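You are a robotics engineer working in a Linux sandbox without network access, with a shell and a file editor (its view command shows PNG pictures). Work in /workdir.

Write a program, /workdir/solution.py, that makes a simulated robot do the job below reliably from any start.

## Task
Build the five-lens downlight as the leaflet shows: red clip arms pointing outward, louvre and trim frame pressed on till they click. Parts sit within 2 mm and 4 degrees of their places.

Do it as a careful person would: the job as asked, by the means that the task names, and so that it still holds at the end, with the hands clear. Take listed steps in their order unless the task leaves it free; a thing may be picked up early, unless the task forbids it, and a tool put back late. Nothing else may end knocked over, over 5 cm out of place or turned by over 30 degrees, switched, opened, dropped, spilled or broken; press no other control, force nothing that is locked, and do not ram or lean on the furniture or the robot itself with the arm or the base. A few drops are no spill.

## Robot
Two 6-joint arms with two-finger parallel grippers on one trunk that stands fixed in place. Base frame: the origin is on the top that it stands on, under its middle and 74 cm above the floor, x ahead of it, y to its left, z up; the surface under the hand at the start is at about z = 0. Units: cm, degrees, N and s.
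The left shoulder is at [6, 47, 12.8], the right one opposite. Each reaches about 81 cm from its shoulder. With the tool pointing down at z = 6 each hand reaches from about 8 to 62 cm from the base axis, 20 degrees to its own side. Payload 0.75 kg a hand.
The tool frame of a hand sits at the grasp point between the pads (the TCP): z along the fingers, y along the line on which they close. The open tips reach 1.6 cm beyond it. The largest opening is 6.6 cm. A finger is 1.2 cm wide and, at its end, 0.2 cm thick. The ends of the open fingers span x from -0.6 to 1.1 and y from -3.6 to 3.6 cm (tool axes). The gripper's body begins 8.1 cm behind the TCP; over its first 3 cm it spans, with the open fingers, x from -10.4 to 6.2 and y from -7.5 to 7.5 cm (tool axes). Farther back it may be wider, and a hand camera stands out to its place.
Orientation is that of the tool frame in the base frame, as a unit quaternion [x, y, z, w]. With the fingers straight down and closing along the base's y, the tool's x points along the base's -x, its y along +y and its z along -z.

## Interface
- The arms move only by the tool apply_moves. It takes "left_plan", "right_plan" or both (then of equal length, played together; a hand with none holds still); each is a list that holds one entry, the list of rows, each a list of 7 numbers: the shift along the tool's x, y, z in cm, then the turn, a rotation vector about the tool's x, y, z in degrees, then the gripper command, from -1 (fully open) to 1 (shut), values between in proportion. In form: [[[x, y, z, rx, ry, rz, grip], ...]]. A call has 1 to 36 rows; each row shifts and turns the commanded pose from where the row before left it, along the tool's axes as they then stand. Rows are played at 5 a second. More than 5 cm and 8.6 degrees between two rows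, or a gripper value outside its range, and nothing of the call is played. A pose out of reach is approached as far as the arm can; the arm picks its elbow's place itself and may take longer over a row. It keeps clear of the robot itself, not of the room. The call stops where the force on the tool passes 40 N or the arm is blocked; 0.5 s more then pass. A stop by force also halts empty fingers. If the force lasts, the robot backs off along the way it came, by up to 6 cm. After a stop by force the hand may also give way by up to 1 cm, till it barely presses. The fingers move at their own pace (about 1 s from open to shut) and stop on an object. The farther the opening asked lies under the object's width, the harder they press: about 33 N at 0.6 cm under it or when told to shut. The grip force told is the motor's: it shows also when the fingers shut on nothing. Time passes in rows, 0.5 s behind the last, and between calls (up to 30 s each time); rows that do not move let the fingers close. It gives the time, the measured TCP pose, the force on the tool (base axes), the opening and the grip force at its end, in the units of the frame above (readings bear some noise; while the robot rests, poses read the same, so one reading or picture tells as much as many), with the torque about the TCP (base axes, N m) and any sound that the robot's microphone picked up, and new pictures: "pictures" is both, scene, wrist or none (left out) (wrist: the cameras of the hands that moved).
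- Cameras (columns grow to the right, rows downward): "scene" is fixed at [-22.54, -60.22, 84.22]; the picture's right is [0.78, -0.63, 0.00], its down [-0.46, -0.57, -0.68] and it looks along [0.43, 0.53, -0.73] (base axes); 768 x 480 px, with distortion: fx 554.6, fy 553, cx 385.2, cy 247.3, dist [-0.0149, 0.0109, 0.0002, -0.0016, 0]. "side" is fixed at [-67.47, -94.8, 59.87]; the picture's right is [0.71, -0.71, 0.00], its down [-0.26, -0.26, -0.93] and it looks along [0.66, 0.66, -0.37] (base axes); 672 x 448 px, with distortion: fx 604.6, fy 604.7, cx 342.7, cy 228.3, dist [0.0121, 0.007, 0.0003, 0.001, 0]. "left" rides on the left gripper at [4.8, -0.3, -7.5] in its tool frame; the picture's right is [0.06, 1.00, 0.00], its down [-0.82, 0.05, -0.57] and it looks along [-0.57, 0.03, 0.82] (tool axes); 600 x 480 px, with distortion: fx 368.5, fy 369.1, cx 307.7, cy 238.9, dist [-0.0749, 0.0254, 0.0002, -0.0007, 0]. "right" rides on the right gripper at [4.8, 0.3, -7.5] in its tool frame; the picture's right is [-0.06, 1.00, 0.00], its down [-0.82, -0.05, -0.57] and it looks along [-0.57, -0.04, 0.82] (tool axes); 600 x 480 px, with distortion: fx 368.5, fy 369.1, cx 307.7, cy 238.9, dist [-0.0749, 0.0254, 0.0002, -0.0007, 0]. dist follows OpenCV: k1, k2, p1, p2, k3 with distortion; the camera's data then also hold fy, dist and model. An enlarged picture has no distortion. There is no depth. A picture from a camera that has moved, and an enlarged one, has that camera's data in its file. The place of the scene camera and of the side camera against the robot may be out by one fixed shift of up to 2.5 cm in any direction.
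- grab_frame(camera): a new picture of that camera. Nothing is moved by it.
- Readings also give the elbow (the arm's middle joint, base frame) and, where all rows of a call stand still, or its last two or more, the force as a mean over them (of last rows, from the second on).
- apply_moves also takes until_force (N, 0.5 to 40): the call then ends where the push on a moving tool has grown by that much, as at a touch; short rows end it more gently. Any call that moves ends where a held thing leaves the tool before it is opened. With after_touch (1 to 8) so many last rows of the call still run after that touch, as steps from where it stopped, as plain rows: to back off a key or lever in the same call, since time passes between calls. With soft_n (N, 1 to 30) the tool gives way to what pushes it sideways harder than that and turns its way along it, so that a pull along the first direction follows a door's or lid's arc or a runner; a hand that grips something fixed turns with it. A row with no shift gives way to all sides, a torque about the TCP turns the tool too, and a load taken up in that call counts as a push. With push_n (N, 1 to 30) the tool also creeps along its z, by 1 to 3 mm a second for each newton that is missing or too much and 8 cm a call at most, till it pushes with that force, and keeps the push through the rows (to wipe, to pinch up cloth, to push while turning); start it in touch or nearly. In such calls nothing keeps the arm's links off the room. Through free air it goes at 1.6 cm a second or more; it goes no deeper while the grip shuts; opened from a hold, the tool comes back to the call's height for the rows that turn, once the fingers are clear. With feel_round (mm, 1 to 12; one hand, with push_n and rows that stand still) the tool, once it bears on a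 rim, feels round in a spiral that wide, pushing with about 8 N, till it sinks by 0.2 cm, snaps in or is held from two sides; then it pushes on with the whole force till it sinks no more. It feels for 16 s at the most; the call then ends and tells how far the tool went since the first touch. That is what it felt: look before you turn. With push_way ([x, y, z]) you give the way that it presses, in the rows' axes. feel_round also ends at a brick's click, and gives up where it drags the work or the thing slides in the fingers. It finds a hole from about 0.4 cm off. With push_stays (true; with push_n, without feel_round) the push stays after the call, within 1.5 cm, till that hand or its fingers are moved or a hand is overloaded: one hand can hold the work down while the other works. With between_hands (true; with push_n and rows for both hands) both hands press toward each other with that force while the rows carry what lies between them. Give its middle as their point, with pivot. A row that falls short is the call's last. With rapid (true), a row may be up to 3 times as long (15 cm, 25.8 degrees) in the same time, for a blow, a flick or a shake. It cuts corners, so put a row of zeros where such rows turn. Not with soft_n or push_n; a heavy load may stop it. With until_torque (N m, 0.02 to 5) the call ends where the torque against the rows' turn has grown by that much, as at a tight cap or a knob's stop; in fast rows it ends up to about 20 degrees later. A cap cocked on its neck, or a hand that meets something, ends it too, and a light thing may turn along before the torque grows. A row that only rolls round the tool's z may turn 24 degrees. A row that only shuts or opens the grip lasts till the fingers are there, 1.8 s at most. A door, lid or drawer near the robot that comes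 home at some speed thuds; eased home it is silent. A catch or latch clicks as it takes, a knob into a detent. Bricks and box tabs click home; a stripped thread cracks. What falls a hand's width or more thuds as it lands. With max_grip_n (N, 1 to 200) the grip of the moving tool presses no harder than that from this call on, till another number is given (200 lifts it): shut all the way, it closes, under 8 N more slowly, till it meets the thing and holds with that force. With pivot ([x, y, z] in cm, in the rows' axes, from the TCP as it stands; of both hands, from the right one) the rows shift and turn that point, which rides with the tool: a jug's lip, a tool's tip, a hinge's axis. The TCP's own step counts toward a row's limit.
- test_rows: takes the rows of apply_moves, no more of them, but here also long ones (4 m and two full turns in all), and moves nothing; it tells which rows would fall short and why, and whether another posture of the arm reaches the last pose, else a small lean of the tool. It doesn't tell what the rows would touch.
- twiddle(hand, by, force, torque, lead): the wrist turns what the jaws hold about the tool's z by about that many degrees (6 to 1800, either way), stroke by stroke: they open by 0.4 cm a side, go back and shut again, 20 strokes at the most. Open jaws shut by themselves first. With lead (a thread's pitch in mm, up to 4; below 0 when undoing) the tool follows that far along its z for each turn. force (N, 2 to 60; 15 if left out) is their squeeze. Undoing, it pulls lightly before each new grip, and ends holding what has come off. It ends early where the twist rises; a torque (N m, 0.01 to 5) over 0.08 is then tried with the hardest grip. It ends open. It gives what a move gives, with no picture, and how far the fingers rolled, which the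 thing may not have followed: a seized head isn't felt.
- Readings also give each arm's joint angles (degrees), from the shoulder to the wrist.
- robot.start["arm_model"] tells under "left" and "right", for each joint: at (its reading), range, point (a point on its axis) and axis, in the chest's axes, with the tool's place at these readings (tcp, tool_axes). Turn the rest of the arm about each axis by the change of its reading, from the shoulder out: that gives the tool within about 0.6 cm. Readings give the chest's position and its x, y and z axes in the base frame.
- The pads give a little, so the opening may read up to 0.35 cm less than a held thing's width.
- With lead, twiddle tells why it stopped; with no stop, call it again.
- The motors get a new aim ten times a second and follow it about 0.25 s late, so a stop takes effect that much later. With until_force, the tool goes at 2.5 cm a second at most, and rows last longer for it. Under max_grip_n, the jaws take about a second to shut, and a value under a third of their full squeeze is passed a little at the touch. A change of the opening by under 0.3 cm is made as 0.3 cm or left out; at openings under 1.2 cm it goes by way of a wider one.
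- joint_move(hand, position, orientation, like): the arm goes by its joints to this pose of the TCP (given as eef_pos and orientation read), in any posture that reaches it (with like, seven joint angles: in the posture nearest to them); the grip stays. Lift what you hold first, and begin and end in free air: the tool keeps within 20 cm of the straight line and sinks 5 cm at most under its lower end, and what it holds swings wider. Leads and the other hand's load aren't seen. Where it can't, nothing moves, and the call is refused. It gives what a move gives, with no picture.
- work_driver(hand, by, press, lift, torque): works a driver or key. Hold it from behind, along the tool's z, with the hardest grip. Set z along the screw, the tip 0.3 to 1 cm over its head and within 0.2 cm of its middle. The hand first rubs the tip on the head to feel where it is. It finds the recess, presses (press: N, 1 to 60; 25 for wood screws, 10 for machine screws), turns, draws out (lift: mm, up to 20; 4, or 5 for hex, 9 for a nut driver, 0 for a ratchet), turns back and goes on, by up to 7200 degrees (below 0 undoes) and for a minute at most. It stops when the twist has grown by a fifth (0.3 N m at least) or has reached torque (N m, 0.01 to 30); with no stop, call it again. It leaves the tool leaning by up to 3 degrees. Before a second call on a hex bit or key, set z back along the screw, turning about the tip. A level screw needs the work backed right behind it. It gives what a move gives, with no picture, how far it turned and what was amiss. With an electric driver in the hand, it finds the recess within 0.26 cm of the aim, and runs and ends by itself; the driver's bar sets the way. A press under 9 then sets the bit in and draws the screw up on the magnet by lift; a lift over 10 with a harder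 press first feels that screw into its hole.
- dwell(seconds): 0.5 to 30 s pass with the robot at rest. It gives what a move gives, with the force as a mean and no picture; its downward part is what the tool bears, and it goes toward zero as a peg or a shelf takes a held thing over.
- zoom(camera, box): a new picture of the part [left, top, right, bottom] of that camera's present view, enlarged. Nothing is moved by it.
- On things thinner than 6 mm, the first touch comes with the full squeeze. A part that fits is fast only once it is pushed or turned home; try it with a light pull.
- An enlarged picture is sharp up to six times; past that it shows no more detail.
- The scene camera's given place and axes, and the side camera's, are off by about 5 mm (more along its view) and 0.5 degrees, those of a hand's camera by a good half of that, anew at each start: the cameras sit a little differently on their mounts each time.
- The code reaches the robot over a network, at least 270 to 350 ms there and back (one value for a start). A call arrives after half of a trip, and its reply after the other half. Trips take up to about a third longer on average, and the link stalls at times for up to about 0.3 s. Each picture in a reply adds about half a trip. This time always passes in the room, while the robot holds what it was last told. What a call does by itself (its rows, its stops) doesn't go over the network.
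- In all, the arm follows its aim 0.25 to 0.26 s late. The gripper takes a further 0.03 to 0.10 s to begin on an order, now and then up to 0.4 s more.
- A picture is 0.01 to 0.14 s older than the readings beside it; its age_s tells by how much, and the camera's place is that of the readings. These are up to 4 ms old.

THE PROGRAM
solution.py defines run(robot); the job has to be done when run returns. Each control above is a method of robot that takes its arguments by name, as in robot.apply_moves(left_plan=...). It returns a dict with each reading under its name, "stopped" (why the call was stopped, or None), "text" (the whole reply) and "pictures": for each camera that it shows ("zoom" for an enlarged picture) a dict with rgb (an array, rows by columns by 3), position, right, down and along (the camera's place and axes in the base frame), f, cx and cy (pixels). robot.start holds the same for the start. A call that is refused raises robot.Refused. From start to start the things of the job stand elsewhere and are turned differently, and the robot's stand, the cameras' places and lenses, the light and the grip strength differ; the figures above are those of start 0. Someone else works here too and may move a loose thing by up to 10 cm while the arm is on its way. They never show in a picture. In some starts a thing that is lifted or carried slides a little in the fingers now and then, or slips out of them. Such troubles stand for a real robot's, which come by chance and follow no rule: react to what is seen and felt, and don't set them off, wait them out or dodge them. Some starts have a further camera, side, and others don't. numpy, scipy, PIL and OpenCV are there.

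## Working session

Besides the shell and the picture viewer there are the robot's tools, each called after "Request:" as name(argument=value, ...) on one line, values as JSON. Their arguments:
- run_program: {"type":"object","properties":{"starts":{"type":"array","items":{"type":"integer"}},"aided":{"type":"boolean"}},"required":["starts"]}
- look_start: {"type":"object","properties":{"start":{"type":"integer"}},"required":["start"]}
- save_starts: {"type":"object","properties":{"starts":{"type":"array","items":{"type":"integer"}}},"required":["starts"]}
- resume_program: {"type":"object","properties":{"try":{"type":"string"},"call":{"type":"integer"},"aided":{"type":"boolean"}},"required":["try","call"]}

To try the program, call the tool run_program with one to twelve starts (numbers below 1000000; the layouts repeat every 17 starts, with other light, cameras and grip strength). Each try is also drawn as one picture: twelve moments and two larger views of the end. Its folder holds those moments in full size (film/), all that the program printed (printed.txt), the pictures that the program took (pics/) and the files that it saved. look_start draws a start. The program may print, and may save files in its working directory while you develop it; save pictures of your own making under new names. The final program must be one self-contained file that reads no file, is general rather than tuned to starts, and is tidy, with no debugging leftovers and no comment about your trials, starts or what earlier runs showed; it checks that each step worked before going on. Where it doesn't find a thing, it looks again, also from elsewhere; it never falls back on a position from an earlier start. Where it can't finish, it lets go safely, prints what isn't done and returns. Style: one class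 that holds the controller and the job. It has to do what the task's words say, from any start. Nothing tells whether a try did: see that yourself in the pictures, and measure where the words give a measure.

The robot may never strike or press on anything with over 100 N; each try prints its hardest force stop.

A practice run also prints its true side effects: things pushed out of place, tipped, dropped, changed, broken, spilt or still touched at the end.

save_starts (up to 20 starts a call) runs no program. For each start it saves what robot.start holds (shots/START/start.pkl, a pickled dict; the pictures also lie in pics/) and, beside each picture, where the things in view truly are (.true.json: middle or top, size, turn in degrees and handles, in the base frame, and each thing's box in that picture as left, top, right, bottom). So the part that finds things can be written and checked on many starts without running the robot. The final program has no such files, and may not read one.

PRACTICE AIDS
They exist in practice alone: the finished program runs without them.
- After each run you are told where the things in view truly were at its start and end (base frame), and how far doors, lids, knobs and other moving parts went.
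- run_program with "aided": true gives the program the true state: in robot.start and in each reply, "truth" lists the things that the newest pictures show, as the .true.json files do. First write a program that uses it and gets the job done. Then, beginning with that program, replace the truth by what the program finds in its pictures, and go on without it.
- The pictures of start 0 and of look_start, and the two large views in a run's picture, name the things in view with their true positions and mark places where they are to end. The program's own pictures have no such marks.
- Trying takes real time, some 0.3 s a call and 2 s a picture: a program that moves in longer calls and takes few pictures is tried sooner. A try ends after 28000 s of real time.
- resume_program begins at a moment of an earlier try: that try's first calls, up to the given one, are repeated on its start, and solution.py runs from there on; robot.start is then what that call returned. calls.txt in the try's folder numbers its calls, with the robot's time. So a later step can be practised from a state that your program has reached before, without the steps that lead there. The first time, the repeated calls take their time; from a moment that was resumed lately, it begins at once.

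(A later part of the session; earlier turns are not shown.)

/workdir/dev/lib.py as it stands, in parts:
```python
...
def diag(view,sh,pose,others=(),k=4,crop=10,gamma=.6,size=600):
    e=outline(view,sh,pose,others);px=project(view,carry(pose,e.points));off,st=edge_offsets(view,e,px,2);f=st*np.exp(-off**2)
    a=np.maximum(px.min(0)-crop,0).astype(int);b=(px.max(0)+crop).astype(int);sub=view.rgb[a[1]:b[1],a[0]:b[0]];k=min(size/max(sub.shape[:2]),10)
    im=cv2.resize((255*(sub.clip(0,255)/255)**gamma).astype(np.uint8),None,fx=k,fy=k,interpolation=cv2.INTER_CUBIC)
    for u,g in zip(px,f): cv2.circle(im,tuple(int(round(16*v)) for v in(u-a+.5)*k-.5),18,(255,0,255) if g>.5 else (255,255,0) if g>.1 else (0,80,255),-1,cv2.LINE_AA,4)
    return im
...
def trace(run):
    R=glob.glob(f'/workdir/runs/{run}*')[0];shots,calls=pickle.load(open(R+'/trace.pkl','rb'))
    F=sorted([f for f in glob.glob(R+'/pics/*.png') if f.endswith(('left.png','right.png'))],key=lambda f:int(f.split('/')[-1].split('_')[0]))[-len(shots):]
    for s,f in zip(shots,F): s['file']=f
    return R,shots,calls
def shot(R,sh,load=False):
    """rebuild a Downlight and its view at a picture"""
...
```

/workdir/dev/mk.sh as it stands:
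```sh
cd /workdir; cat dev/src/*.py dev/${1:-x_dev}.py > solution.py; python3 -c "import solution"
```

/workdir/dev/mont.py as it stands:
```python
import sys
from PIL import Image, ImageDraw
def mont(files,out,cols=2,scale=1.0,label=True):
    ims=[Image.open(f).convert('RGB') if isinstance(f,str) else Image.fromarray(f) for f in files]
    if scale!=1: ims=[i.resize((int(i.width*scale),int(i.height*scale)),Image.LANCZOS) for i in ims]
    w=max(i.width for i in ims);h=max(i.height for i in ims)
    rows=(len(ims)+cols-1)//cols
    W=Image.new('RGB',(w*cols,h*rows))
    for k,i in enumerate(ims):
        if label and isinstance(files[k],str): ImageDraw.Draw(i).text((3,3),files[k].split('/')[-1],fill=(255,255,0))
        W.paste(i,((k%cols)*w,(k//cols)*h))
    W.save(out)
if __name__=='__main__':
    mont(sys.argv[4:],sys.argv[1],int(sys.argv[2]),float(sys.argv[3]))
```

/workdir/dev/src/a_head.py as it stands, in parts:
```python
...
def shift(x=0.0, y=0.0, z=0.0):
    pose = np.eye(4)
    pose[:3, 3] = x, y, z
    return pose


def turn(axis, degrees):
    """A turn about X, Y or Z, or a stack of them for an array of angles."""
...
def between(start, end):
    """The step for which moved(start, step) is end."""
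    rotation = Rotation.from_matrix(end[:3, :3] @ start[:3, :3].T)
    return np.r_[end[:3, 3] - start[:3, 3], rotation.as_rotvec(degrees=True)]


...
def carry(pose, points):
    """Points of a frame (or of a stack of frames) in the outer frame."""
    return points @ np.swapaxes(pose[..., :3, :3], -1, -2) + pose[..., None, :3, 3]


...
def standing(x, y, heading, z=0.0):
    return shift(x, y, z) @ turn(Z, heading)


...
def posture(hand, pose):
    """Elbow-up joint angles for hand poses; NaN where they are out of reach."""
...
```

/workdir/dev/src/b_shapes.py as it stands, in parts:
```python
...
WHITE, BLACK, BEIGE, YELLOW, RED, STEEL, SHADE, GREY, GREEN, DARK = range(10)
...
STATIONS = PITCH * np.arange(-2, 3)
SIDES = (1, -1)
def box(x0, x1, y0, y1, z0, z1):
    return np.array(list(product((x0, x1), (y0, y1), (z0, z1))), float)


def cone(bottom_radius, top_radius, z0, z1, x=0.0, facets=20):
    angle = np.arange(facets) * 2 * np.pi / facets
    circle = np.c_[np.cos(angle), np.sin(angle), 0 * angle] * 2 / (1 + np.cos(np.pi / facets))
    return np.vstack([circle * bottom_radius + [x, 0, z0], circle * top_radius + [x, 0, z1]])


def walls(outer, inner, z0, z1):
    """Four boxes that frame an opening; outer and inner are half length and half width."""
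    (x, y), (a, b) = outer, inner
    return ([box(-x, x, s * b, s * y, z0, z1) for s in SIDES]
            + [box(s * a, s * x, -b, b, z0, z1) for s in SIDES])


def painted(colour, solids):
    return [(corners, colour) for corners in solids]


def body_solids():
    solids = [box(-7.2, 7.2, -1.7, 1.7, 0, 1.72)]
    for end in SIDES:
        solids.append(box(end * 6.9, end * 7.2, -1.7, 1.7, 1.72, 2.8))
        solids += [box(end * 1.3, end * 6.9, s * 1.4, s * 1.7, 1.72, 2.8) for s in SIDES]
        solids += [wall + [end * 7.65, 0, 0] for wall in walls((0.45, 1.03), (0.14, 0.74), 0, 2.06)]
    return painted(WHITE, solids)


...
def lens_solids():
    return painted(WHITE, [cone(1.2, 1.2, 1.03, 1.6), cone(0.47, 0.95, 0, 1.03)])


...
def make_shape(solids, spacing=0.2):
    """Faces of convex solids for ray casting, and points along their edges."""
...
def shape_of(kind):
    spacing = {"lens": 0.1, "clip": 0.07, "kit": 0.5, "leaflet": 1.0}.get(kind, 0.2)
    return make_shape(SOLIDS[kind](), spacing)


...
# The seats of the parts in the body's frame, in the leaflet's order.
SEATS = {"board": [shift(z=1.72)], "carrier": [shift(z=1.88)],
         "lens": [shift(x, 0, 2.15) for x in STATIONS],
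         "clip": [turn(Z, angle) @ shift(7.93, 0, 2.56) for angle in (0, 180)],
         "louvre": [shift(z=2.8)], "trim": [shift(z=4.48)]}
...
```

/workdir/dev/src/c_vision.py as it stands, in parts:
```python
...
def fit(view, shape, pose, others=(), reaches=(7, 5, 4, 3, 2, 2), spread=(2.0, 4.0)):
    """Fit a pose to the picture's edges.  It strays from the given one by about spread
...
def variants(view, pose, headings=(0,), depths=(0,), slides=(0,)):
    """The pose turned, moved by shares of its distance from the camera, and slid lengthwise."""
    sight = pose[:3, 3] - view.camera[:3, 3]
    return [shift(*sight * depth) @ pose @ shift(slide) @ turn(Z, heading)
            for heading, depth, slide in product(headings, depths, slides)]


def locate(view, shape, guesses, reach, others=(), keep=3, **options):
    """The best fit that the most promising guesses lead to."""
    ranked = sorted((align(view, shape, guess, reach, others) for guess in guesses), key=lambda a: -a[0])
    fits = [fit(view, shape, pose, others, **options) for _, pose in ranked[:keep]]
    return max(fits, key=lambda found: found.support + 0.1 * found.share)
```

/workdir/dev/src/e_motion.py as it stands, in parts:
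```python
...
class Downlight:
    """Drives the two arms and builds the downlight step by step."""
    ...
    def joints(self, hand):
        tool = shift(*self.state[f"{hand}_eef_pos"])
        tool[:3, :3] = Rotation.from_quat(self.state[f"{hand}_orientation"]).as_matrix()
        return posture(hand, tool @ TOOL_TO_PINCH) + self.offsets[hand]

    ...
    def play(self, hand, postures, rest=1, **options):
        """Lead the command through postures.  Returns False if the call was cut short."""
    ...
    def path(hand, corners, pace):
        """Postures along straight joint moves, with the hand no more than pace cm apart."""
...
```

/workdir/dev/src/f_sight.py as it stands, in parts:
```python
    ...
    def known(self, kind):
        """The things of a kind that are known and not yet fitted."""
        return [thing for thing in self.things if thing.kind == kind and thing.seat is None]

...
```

View /workdir/v/a.png

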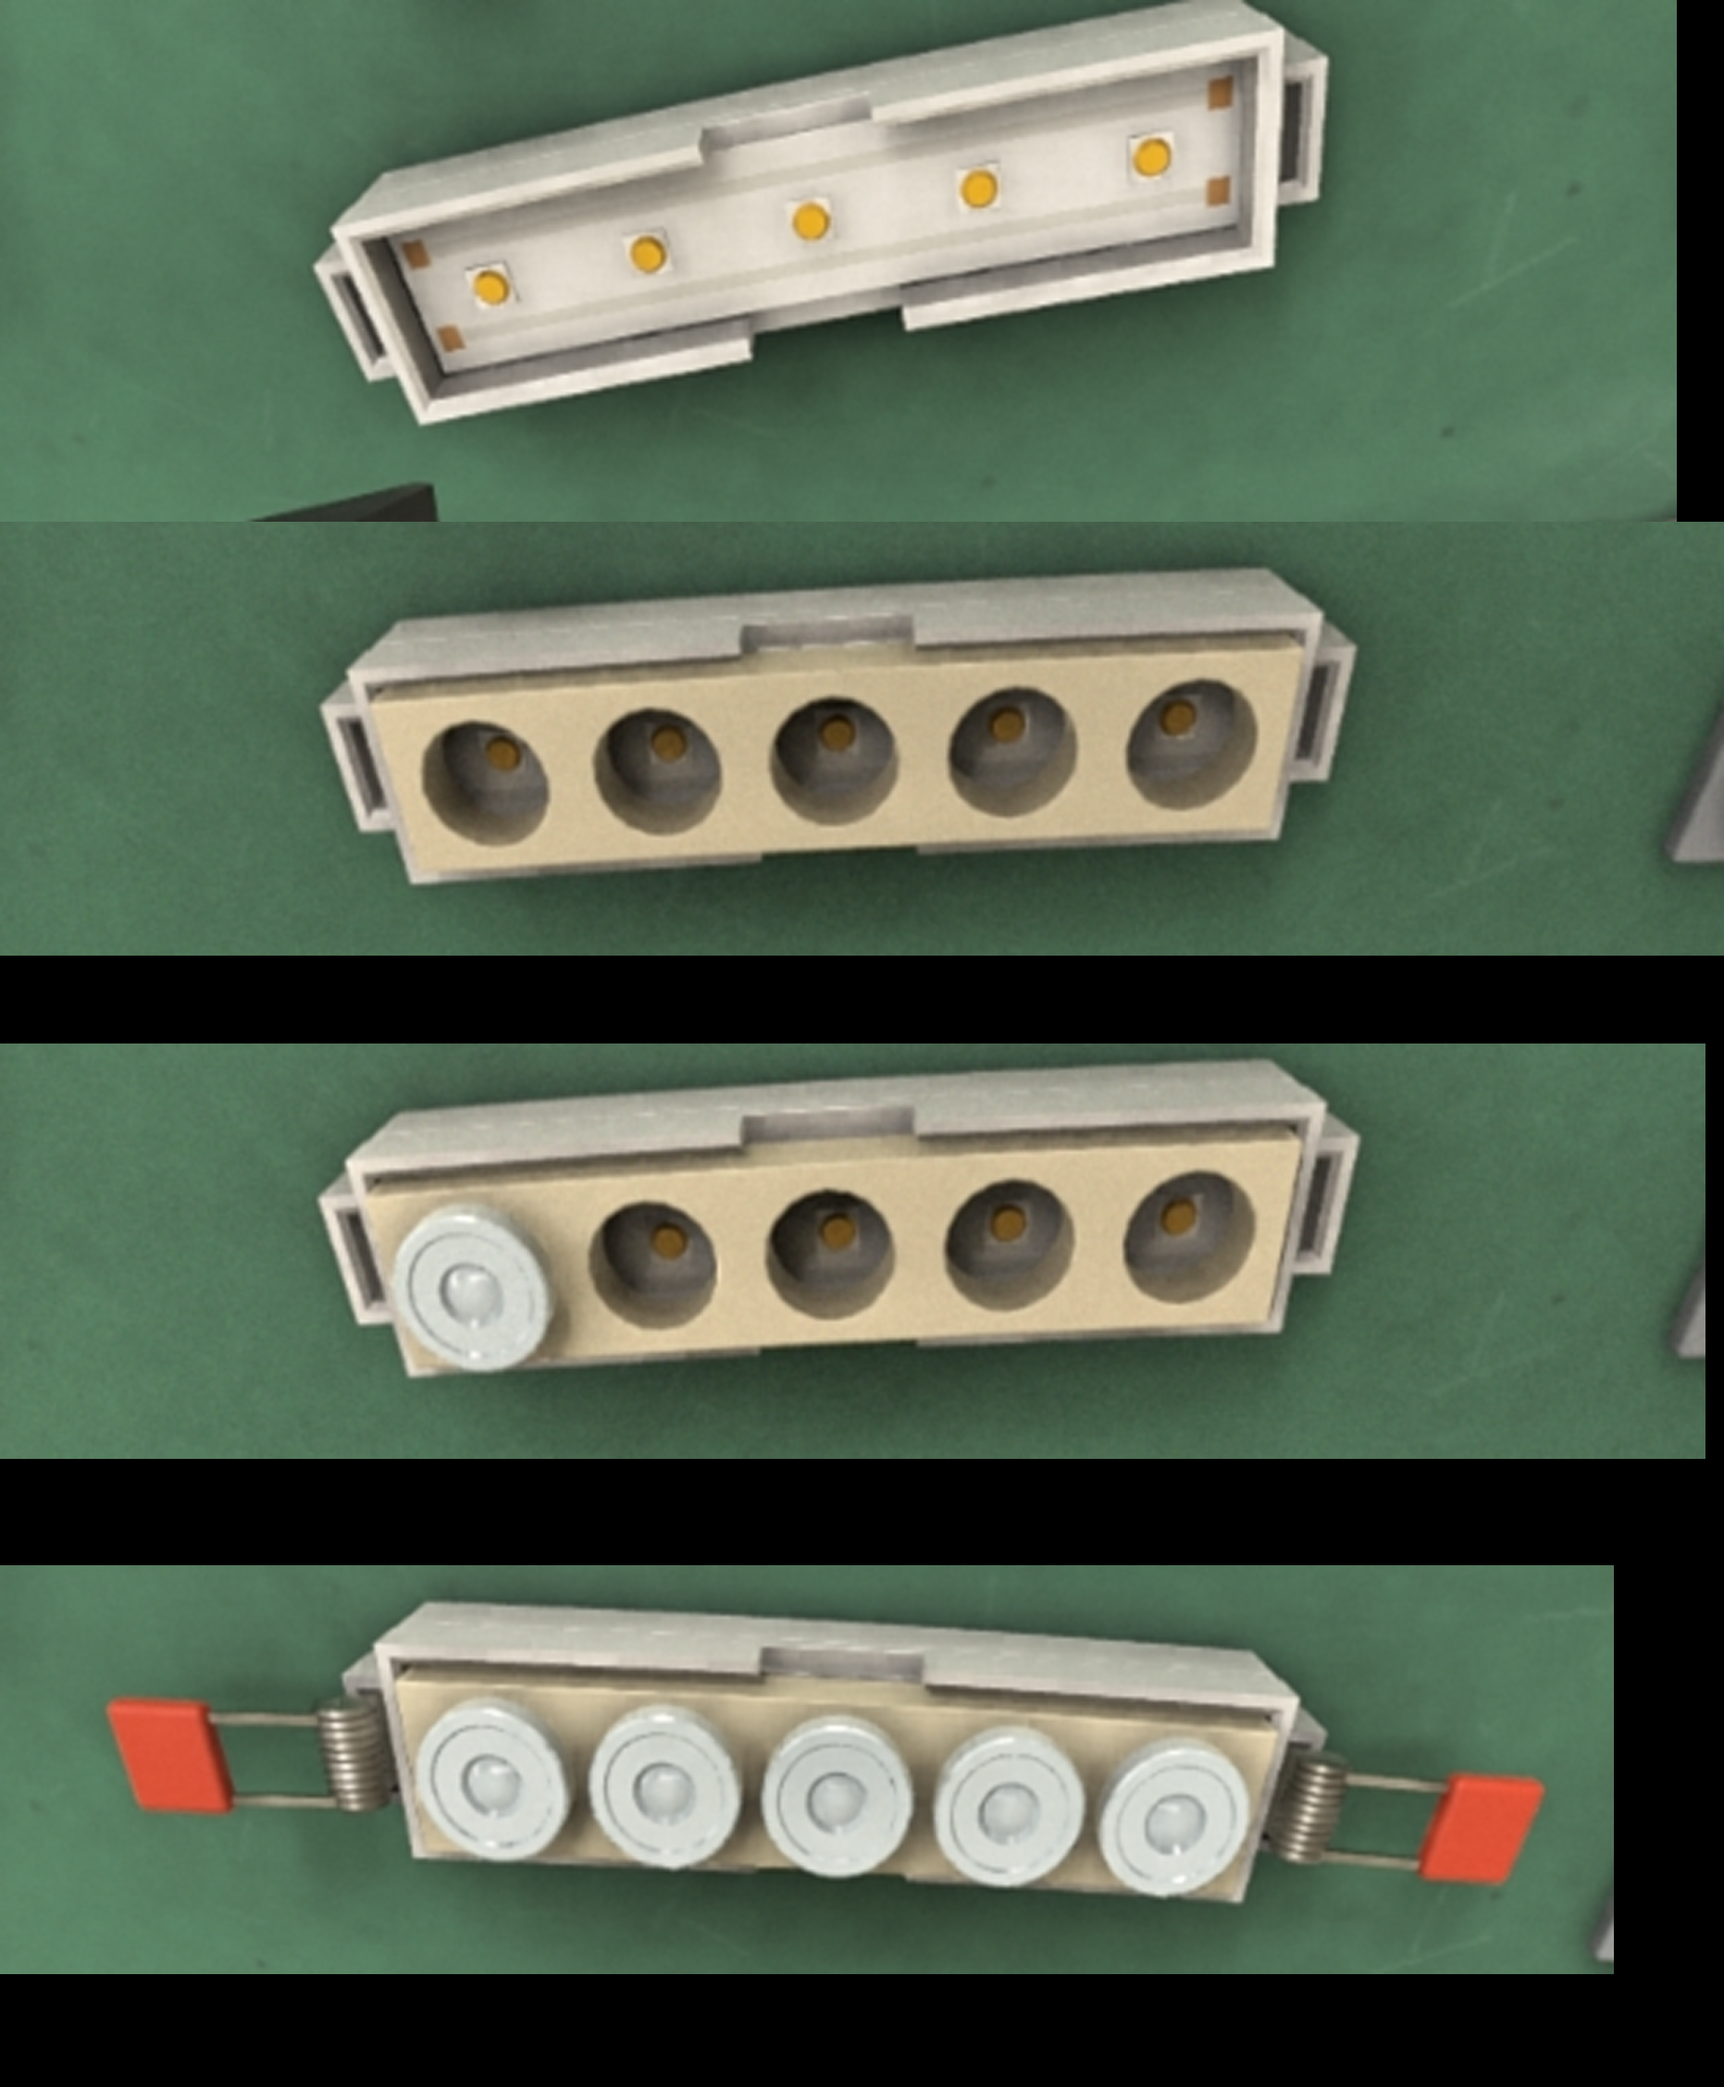

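```bash
cd /workdir && cat > dev/t_model.py <<'E'
exec(open('/workdir/dev/lib.py').read())
R,S,C=trace('019')
P=dict(floor=1.8,notch=1.8,nl=1.3,wall=1.4,endw=6.9,slotz=2.06,sx=.14,sy=.74,oy=1.03,carz=1.96,hole=.975,f0=1.0,f1=1.4,lr=1.2,lz=2.26,cx=8.03,cz=2.54,cp=2.8)
def solids(P,d):
    s=[box(-7.2,7.2,-1.7,1.7,0,P['floor'])]
    for e in SIDES:
        s.append(box(e*P['endw'],e*7.2,-1.7,1.7,P['floor'],2.8))
        s+=[box(e*P['nl'],e*P['endw'],g*P['wall'],g*1.7,P['floor'],2.8) for g in SIDES]
        s+=[w+[e*7.65,0,0] for w in walls((.45,P['oy']),(P['sx'],P['sy']),0,P['slotz'])]
    s=painted(WHITE,s)
    for t in d.things:
        if t.seat is None: continue
        seat=t.seat.copy();so=shape_of(t.kind).solids
        if t.kind=='board': seat[2,3]=P['floor']
        if t.kind=='carrier':
            seat[2,3]=P['carz'];so=painted(BEIGE,[box(-6.85,6.85,-1.35,1.35,0,1.3)])+painted(SHADE,[cone(P['hole'],P['hole'],1.29,1.303,x) for x in STATIONS])
        if t.kind=='lens':
            seat[2,3]=P['lz'];so=painted(WHITE,[cone(P['lr'],P['lr'],P['f0'],P['f1'])])
        if t.kind=='clip': seat=turn(Z,0 if seat[0,3]>0 else 180)@shift(P['cx'],0,P['cz'])@turn(Y,P['cp'])
        s+=[(carry(seat,c),k) for c,k in so]
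    return make_shape(s,.15)
D=[]
for sh in S:
    if sh['n'] in (55,57,83,109,112,134,139,164,166,188,215,238,243,272,300,328,370,399,454,488,511,534,566,633,635,666,671,701,705,714):
        d,v,p=shot(R,sh);b=d.known('body')[0];s=solids(P,d)
        f=locate(v,s,variants(v,b.pose,(-2,0,2),(-.03,0,.03)),45 if sh['n'] in(139,243,671,705,83) else 15,keep=2,spread=(1,2));D.append([d,v,f.pose,sh['n']]);print(sh['n'],round(f.support,2),end='; ')
def total(P,keep=False):
    t=[];cache={}
    for it in D:
        d,v,pose,n=it;key=tuple(tuple(x.seat[:3,3].round(1)) for x in d.things if x.seat is not None)
        if key not in cache: cache[key]=solids(P,d)
        f=fit(v,cache[key],pose,reaches=(3,2,2));t.append(f.support)
        if keep: it[2]=f.pose
    return np.mean(t)
print();best=total(P,True);print(best,flush=True)
for step in (.06,.03):
    for k in P:
        if k=='notch': continue
        h=step*(10 if k=='cp' else 1)
        for sg in (1,-1):
            n=0
            while True:
                Q=dict(P);Q[k]+=sg*h;t=total(Q)
                if t>best+2e-4: best=t;P=Q;n+=1
                else: break
            if n: break
        best=total(P,True)
    print(round(best,3),{k:round(v,2) for k,v in P.items()},flush=True)
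E
time timeout 570 python3 dev/t_model.py
```

```text
55 0.8; 57 0.72; 83 0.81; 109 0.78; 112 0.88; 134 0.8; 139 0.74; 164 0.64; 166 0.56; 188 0.64; 238 0.66; 243 0.69; 272 0.63; 300 0.61; 328 0.58; 370 0.59; 399 0.7; 454 0.56; 488 0.59; 511 0.52; 534 0.53; 566 0.55; 633 0.57; 635 0.67; 666 0.52; 671 0.56; 701 0.49; 705 0.61; 714 0.5; 
0.6398950238869939
0.717 {'floor': 1.74, 'notch': 1.8, 'nl': 1.3, 'wall': 1.52, 'endw': 7.02, 'slotz': 2.06, 'sx': 0.14, 'sy': 0.74, 'oy': 1.03, 'carz': 1.96, 'hole': 0.97, 'f0': 1.0, 'f1': 1.52, 'lr': 1.14, 'lz': 2.38, 'cx': 8.03, 'cz': 2.6, 'cp': 3.4}
0.721 {'floor': 1.74, 'notch': 1.8, 'nl': 1.3, 'wall': 1.52, 'endw': 7.02, 'slotz': 2.06, 'sx': 0.17, 'sy': 0.74, 'oy': 1.03, 'carz': 1.99, 'hole': 0.97, 'f0': 0.85, 'f1': 1.55, 'lr': 1.14, 'lz': 2.38, 'cx': 8.0, 'cz': 2.6, 'cp': 3.7}
real	3m57.926s
user	7m31.427s
sys	0m17.207s
```

```bash
cd /workdir && python3 - <<'E'
import re
p='dev/src/b_shapes.py';s=open(p).read()
s=s.replace('''    solids = [box(-7.2, 7.2, -1.7, 1.7, 0, 1.72)]
    for end in SIDES:
        solids.append(box(end * 6.9, end * 7.2, -1.7, 1.7, 1.72, 2.8))
        solids += [box(end * 1.3, end * 6.9, s * 1.4, s * 1.7, 1.72, 2.8) for s in SIDES]
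        solids += [wall + [end * 7.65, 0, 0] for wall in walls((0.45, 1.03), (0.14, 0.74), 0, 2.06)]''',
'''    solids = [box(-7.2, 7.2, -1.7, 1.7, 0, 1.77)]
    for end in SIDES:
        solids.append(box(end * 7.02, end * 7.2, -1.7, 1.7, 1.77, 2.8))
        solids += [box(end * 1.3, end * 7.02, s * 1.52, s * 1.7, 1.77, 2.8) for s in SIDES]
        solids += [wall + [end * 7.65, 0, 0] for wall in walls((0.45, 1.03), (0.16, 0.74), 0, 2.06)]''')
s=s.replace('''SEATS = {"board": [shift(z=1.72)], "carrier": [shift(z=1.88)],
         "lens": [shift(x, 0, 2.15) for x in STATIONS],
         "clip": [turn(Z, angle) @ shift(7.93, 0, 2.56) for angle in (0, 180)],''','''SEATS = {"board": [shift(z=1.8)], "carrier": [shift(z=1.98)],
         "lens": [shift(x, 0, 2.32) for x in STATIONS],
         "clip": [turn(Z, angle) @ shift(7.95, 0, 2.6) for angle in (0, 180)],''')
open(p,'w').write(s)
E
cat > /tmp/a.py <<'E'
exec(open('/workdir/dev/lib.py').read())
R,S,C=trace('019')
D=[]
for sh in S:
    if sh['n'] in (195,198,209,248,251,265,305,308,320,328,338,388,464,478,488):
        d,v,p=shot(R,sh,True);h=d.held[sh['hand']]
        if h is not None: pose=sh['pose']@h.in_hand
        else: pose=min(d.known('lens'),key=lambda t:norm((t.pose-sh['pose'])[:3,3])).pose
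        D.append((v,pose,sh['n']))
print([s['n'] for s in S if 188<s['n']<330])
def mk(r0,r1,f0,f1,c0=.47,c1=.95,rm=None):
    top=cone(r0,r1,f0,f1)
    if rm: top=np.vstack([cone(r0,r0,f0,rm),cone(r1,r1,f1,f1)[:20]])
    return make_shape(painted(WHITE,[top,cone(c0,c1,0,f0)]),.1)
for a in [(1.2,1.2,1.03,1.6),(1.14,1.14,.95,1.6),(1.17,1.17,.95,1.6),(1.2,1.14,.95,1.6),(1.14,1.2,.95,1.6),(1.2,1.2,1.2,1.6),(1.2,1.1,1,1.6,.47,.95,1.5),(1.2,1.12,1.2,1.6,.47,.95,1.52),(1.18,1.1,1.1,1.6,.47,.95,1.5)]:
    s=mk(*a);F=[fit(v,s,pose,spread=(.5,3)) for v,pose,n in D]
    print(a,np.mean([f.support for f in F]).round(3),np.array([f.support for f in F]));print('     ',np.array([between(x[1],f.pose)[2] for x,f in zip(D,F)]))
s=mk(1.17,1.17,.95,1.6)
mont([diag(v,s,fit(v,s,pose,spread=(.5,3)).pose,size=400) for v,pose,n in D[:12]],'v/a.png',4,1)
E
python3 /tmp/a.py
```

```text
[191, 195, 198, 209, 212, 214, 217, 238, 243, 246, 253, 258, 265, 268, 270, 272, 300, 303, 305, 309, 320, 323, 326, 328]
(1.2, 1.2, 1.03, 1.6) 0.869 [0.95 0.92 0.81 0.76 0.93 0.9  0.87 0.86 0.77 0.96 0.81 0.87]
      [0.03 0.02 0.07 0.02 0.06 0.08 0.01 0.01 0.08 0.06 0.11 0.04]
(1.14, 1.14, 0.95, 1.6) 0.838 [0.9  0.87 0.77 0.73 0.91 0.83 0.84 0.85 0.73 0.96 0.77 0.88]
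      [0.51 0.39 0.37 0.31 0.53 0.37 0.31 0.31 0.48 0.65 0.51 0.49]
(1.17, 1.17, 0.95, 1.6) 0.843 [0.92 0.89 0.78 0.74 0.92 0.85 0.83 0.84 0.75 0.96 0.77 0.88]
      [0.25 0.18 0.17 0.12 0.27 0.18 0.12 0.12 0.27 0.35 0.3  0.27]
(1.2, 1.14, 0.95, 1.6) 0.754 [0.69 0.71 0.74 0.71 0.71 0.77 0.8  0.8  0.68 0.84 0.72 0.88]
      [0.23 0.21 0.18 0.13 0.29 0.21 0.13 0.13 0.26 0.64 0.29 0.49]
(1.14, 1.2, 0.95, 1.6) 0.804 [0.85 0.81 0.7  0.7  0.82 0.86 0.83 0.84 0.64 0.96 0.76 0.87]
      [0.1  0.08 0.18 0.12 0.16 0.21 0.1  0.1  0.19 0.06 0.1  0.04]
(1.2, 1.2, 1.2, 1.6) 0.804 [0.86 0.79 0.74 0.67 0.8  0.8  0.83 0.85 0.74 0.96 0.74 0.87]
      [0.12 0.09 0.19 0.16 0.17 0.21 0.13 0.13 0.16 0.06 0.17 0.04]
(1.2, 1.1, 1, 1.6, 0.47, 0.95, 1.5) 0.884 [0.96 0.92 0.84 0.79 0.92 0.91 0.93 0.93 0.79 0.96 0.79 0.88]
      [ 0.16  0.15  0.21  0.17  0.2   0.23  0.16  0.16  0.21  0.13 -0.06  0.14]
(1.2, 1.12, 1.2, 1.6, 0.47, 0.95, 1.52) 0.852 [0.88 0.8  0.82 0.76 0.82 0.9  0.94 0.94 0.74 0.96 0.79 0.88]
      [0.26 0.24 0.32 0.29 0.31 0.34 0.27 0.27 0.28 0.11 0.01 0.12]
(1.18, 1.1, 1.1, 1.6, 0.47, 0.95, 1.5) 0.869 [0.93 0.86 0.83 0.77 0.88 0.89 0.93 0.93 0.77 0.96 0.79 0.88]
      [0.4  0.33 0.41 0.38 0.44 0.43 0.36 0.35 0.4  0.32 0.13 0.29]
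```

```bash
cd /workdir && python3 - <<'E'
p='dev/src/b_shapes.py';s=open(p).read()
s=s.replace('''    return painted(WHITE, [cone(1.2, 1.2, 1.03, 1.6), cone(0.47, 0.95, 0, 1.03)])''','''    rim = np.vstack([cone(1.2, 1.2, 1.0, 1.5), cone(1.1, 1.1, 1.5, 1.6)])
    return painted(WHITE, [rim, cone(0.47, 0.95, 0, 1.0)])''')
open(p,'w').write(s)
E
cat > dev/x_sync.py <<'E'


np.set_printoptions(precision=2,suppress=True,linewidth=190)
def run(robot):
    d=Downlight(robot);h='right'
    def tour():
        for P in [standing(33,-10,-90,15),standing(42,-3,-90,12),standing(33,-10,-90,15),standing(25,-40,180,15),standing(45,-40,180,15)]:
            d.play(h,d.path(h,[d.aim[h],posture(h,P)],4.5),rest=3)
            print(d.aim[h],d.aim[h]-d.joints(h))
    tour()
    s=d.state
    o=robot.joint_move(hand=h,position=s[h+'_eef_pos'],orientation=s[h+'_orientation']);print(o['text'][-420:]);print(s['time_s'],o['time_s'],s[h+'_eef_pos'],o[h+'_eef_pos'],s[h+'_orientation'],o[h+'_orientation'])
    d.aim[h]=d.joints(h);d.state=o
    print('lag',d.aim[h]-d.joints(h))
    tour()
E
sh dev/mk.sh x_sync
```

```text
(no output)
```

Request:
run_program(starts=[11], aided=true)

```text
start 11: the program crashed; ended at 5 s after 1 calls; force stops 0; side effects: none; picture: runs/020_start11/film.png
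truly, at the start (base frame, cm): narrow downlight body middle [35.2, 7.4, 1.4], turned 168.0 degrees; wide led board middle [31.5, 24.2, 1.7], turned -90.0 degrees; lens carrier middle [10.1, -27.0, 0.7], turned -152.0 degrees; cone lens middle [20.5, 13.7, 0.8], turned -98.0 degrees; cone lens middle [39.4, 38.5, 0.8], turned -83.0 degrees; cone lens middle [17.2, 1.5, 0.8], turned -49.0 degrees; cone lens middle [18.7, 27.9, 0.8], turned 95.0 degrees; cone lens middle [30.7, -7.4, 0.8], turned -96.0 degrees; spring clip middle [26.2, -0.8, 0.3], turned -28.0 degrees; spring clip middle [45.8, 26.2, 0.3], turned -13.0 degrees; glare louvre middle [27.3, -19.5, 1.3], turned 154.0 degrees; trim frame middle [53.3, -37.9, 0.6], turned 84.0 degrees; kitting board middle [31.5, 24.2, 1.0], turned -90.0 degrees
truly, at the end (base frame, cm): narrow downlight body middle [35.2, 7.4, 1.4], turned 168.0 degrees; wide led board middle [31.5, 24.2, 1.7], turned -90.0 degrees; lens carrier middle [10.1, -27.0, 0.7], turned -152.0 degrees; cone lens middle [20.5, 13.7, 0.8], turned -98.0 degrees; cone lens middle [39.4, 38.5, 0.8], turned -83.0 degrees; cone lens middle [17.2, 1.5, 0.8], turned -49.0 degrees; cone lens middle [18.7, 27.9, 0.8], turned 95.0 degrees; cone lens middle [30.7, -7.4, 0.8], turned -96.0 degrees; spring clip middle [26.2, -0.8, 0.3], turned -28.0 degrees; spring clip middle [45.8, 26.2, 0.3], turned -13.0 degrees; glare louvre middle [27.3, -19.5, 1.3], turned 154.0 degrees; trim frame middle [53.3, -37.9, 0.6], turned 84.0 degrees; leaflet middle [58.0, -1.4, 13.3], turned -83.0 degrees; kitting board middle [31.5, 24.2, 1.0], turned -90.0 degrees
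[ 54.15  20.61 -16.5   -0.    85.89 -35.85] [ 0.01 -0.24 -0.22  0.91 -0.39 -0.71]
  r = _umath_linalg.det(a, signature=signature)
Traceback (most recent call last):
  File "solution.py", line 1630, in run
    tour()
    ~~~~^^
  File "solution.py", line 1628, in tour
    d.play(h,d.path(h,[d.aim[h],posture(h,P)],4.5),rest=3)
             ~~~~~~^^^^^^^^^^^^^^^^^^^^^^^^^^^^^^^
  File "solution.py", line 933, in path
    steps = np.array([between(p, q) for p, q in zip(line, line[1:])])
                      ~~~~~~~^^^^^^
  File "solution.py", line 51, in between
    rotation = Rotation.from_matrix(end[:3, :3] @ start[:3, :3].T)
  File "scipy/spatial/transform/_rotation.pyx", line 1159, in scipy.spatial.transform._rotation.Rotation.from_matrix
numpy.linalg.LinAlgError: SVD did not converge
```

```bash
cd /workdir && sed -i 's/standing(42,-3,-90,12)/standing(41,-3,-90,7)/' dev/x_sync.py && sh dev/mk.sh x_sync
```

```text
(no output)
```

Request:
run_program(starts=[11], aided=true)

```text
start 11: the program ran to its end; ended at 35 s after 11 calls; force stops 0; side effects: none; picture: runs/021_start11/film.png
truly, at the start (base frame, cm): narrow downlight body middle [35.2, 7.4, 1.4], turned 168.0 degrees; wide led board middle [31.5, 24.2, 1.7], turned -90.0 degrees; lens carrier middle [10.1, -27.0, 0.7], turned -152.0 degrees; cone lens middle [20.5, 13.7, 0.8], turned -98.0 degrees; cone lens middle [39.4, 38.5, 0.8], turned -83.0 degrees; cone lens middle [17.2, 1.5, 0.8], turned -49.0 degrees; cone lens middle [18.7, 27.9, 0.8], turned 95.0 degrees; cone lens middle [30.7, -7.4, 0.8], turned -96.0 degrees; spring clip middle [26.2, -0.8, 0.3], turned -28.0 degrees; spring clip middle [45.8, 26.2, 0.3], turned -13.0 degrees; glare louvre middle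 [27.3, -19.5, 1.3], turned 154.0 degrees; trim frame middle [53.3, -37.9, 0.6], turned 84.0 degrees; kitting board middle [31.5, 24.2, 1.0], turned -90.0 degrees
truly, at the end (base frame, cm): narrow downlight body middle [35.2, 7.4, 1.4], turned 168.0 degrees; wide led board middle [31.5, 24.2, 1.7], turned -90.0 degrees; lens carrier middle [10.1, -27.0, 0.7], turned -152.0 degrees; cone lens middle [20.5, 13.7, 0.8], turned -98.0 degrees; cone lens middle [39.4, 38.5, 0.8], turned -83.0 degrees; cone lens middle [17.2, 1.5, 0.8], turned -49.0 degrees; cone lens middle [18.7, 27.9, 0.8], turned 95.0 degrees; cone lens middle [30.7, -7.4, 0.8], turned -96.0 degrees; spring clip middle [26.2, -0.8, 0.3], turned -28.0 degrees; spring clip middle [45.8, 26.2, 0.3], turned -13.0 degrees; glare louvre middle [27.3, -19.5, 1.3], turned 154.0 degrees; trim frame middle [53.3, -37.9, 0.6], turned 84.0 degrees; kitting board middle [31.5, 24.2, 1.0], turned -90.0 degrees; leaflet middle [58.0, -1.4, 13.3], turned -83.0 degrees
[ 54.15  20.61 -16.5   -0.    85.89 -35.85] [ 0.06 -0.21 -0.28  0.79 -0.34 -0.64]
[ 51.73  48.76 -49.82  -0.    91.06 -38.27] [-0.25 -0.03 -0.76  0.71  0.01 -0.41]
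[ 54.15  20.61 -16.5   -0.    85.89 -35.85] [ 0.26 -1.35  0.26  0.73 -0.19  0.04]
[ 19.87 -28.24  38.7   -0.    79.54  19.87] [-0.76 -0.32  0.48  0.6   0.12 -0.41]
[10.08  8.55  0.95 -0.   80.49 10.08] [-0.49 -0.04 -0.11  0.51 -0.3  -0.58]
elbow: [1.3, 47.61, 42.99]
right_eef_pos: [45.16, -39.87, 16.31]
right_orientation: [0.0, 1.0, -0.006, -0.006]
right_wrist_force: [0.8, -0.8, 3.0]
right_torque: [0.0, -0.04, 0.03]
right_finger_gap: 6.6
right_grasp_force: 0.0
right_joint angles: [10.6, 8.9, 0.0, 91.1, -0.5, 80.8, 10.6]
right_elbow: [16.39, -45.1, 41.49]
chest position: [0.01, 0.01, 12.78]
chest axes: [[1.0, 0.0, 0.0], [0.0, 1.0, 0.0], [0.0, 0.0, 1.0]]
16.7 17.8 [45.19, -39.86, 16.57] [45.16, -39.87, 16.31] [0.0, 1.0, -0.005, -0.003] [0.0, 1.0, -0.006, -0.006]
lag [-0.02 -0.26 -0.15  0.05  0.06 -0.03]
[ 54.15  20.61 -16.5   -0.    85.89 -35.85] [ 0.46 -0.12 -1.43  0.05  0.38 -0.2 ]
[ 51.73  48.76 -49.82  -0.    91.06 -38.27] [-0.42 -0.85 -0.54  0.04 -0.11 -0.42]
[ 54.15  20.61 -16.5   -0.    85.89 -35.85] [ 0.36 -1.78 -0.17 -0.07 -0.01  0.21]
[ 19.87 -28.24  38.7   -0.    79.54  19.87] [ 0.04 -0.85  0.19 -0.09 -0.28  0.63]
[10.08  8.55  0.95 -0.   80.49 10.08] [-0.21 -0.23 -1.35 -0.06 -0.04 -0.31]
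```

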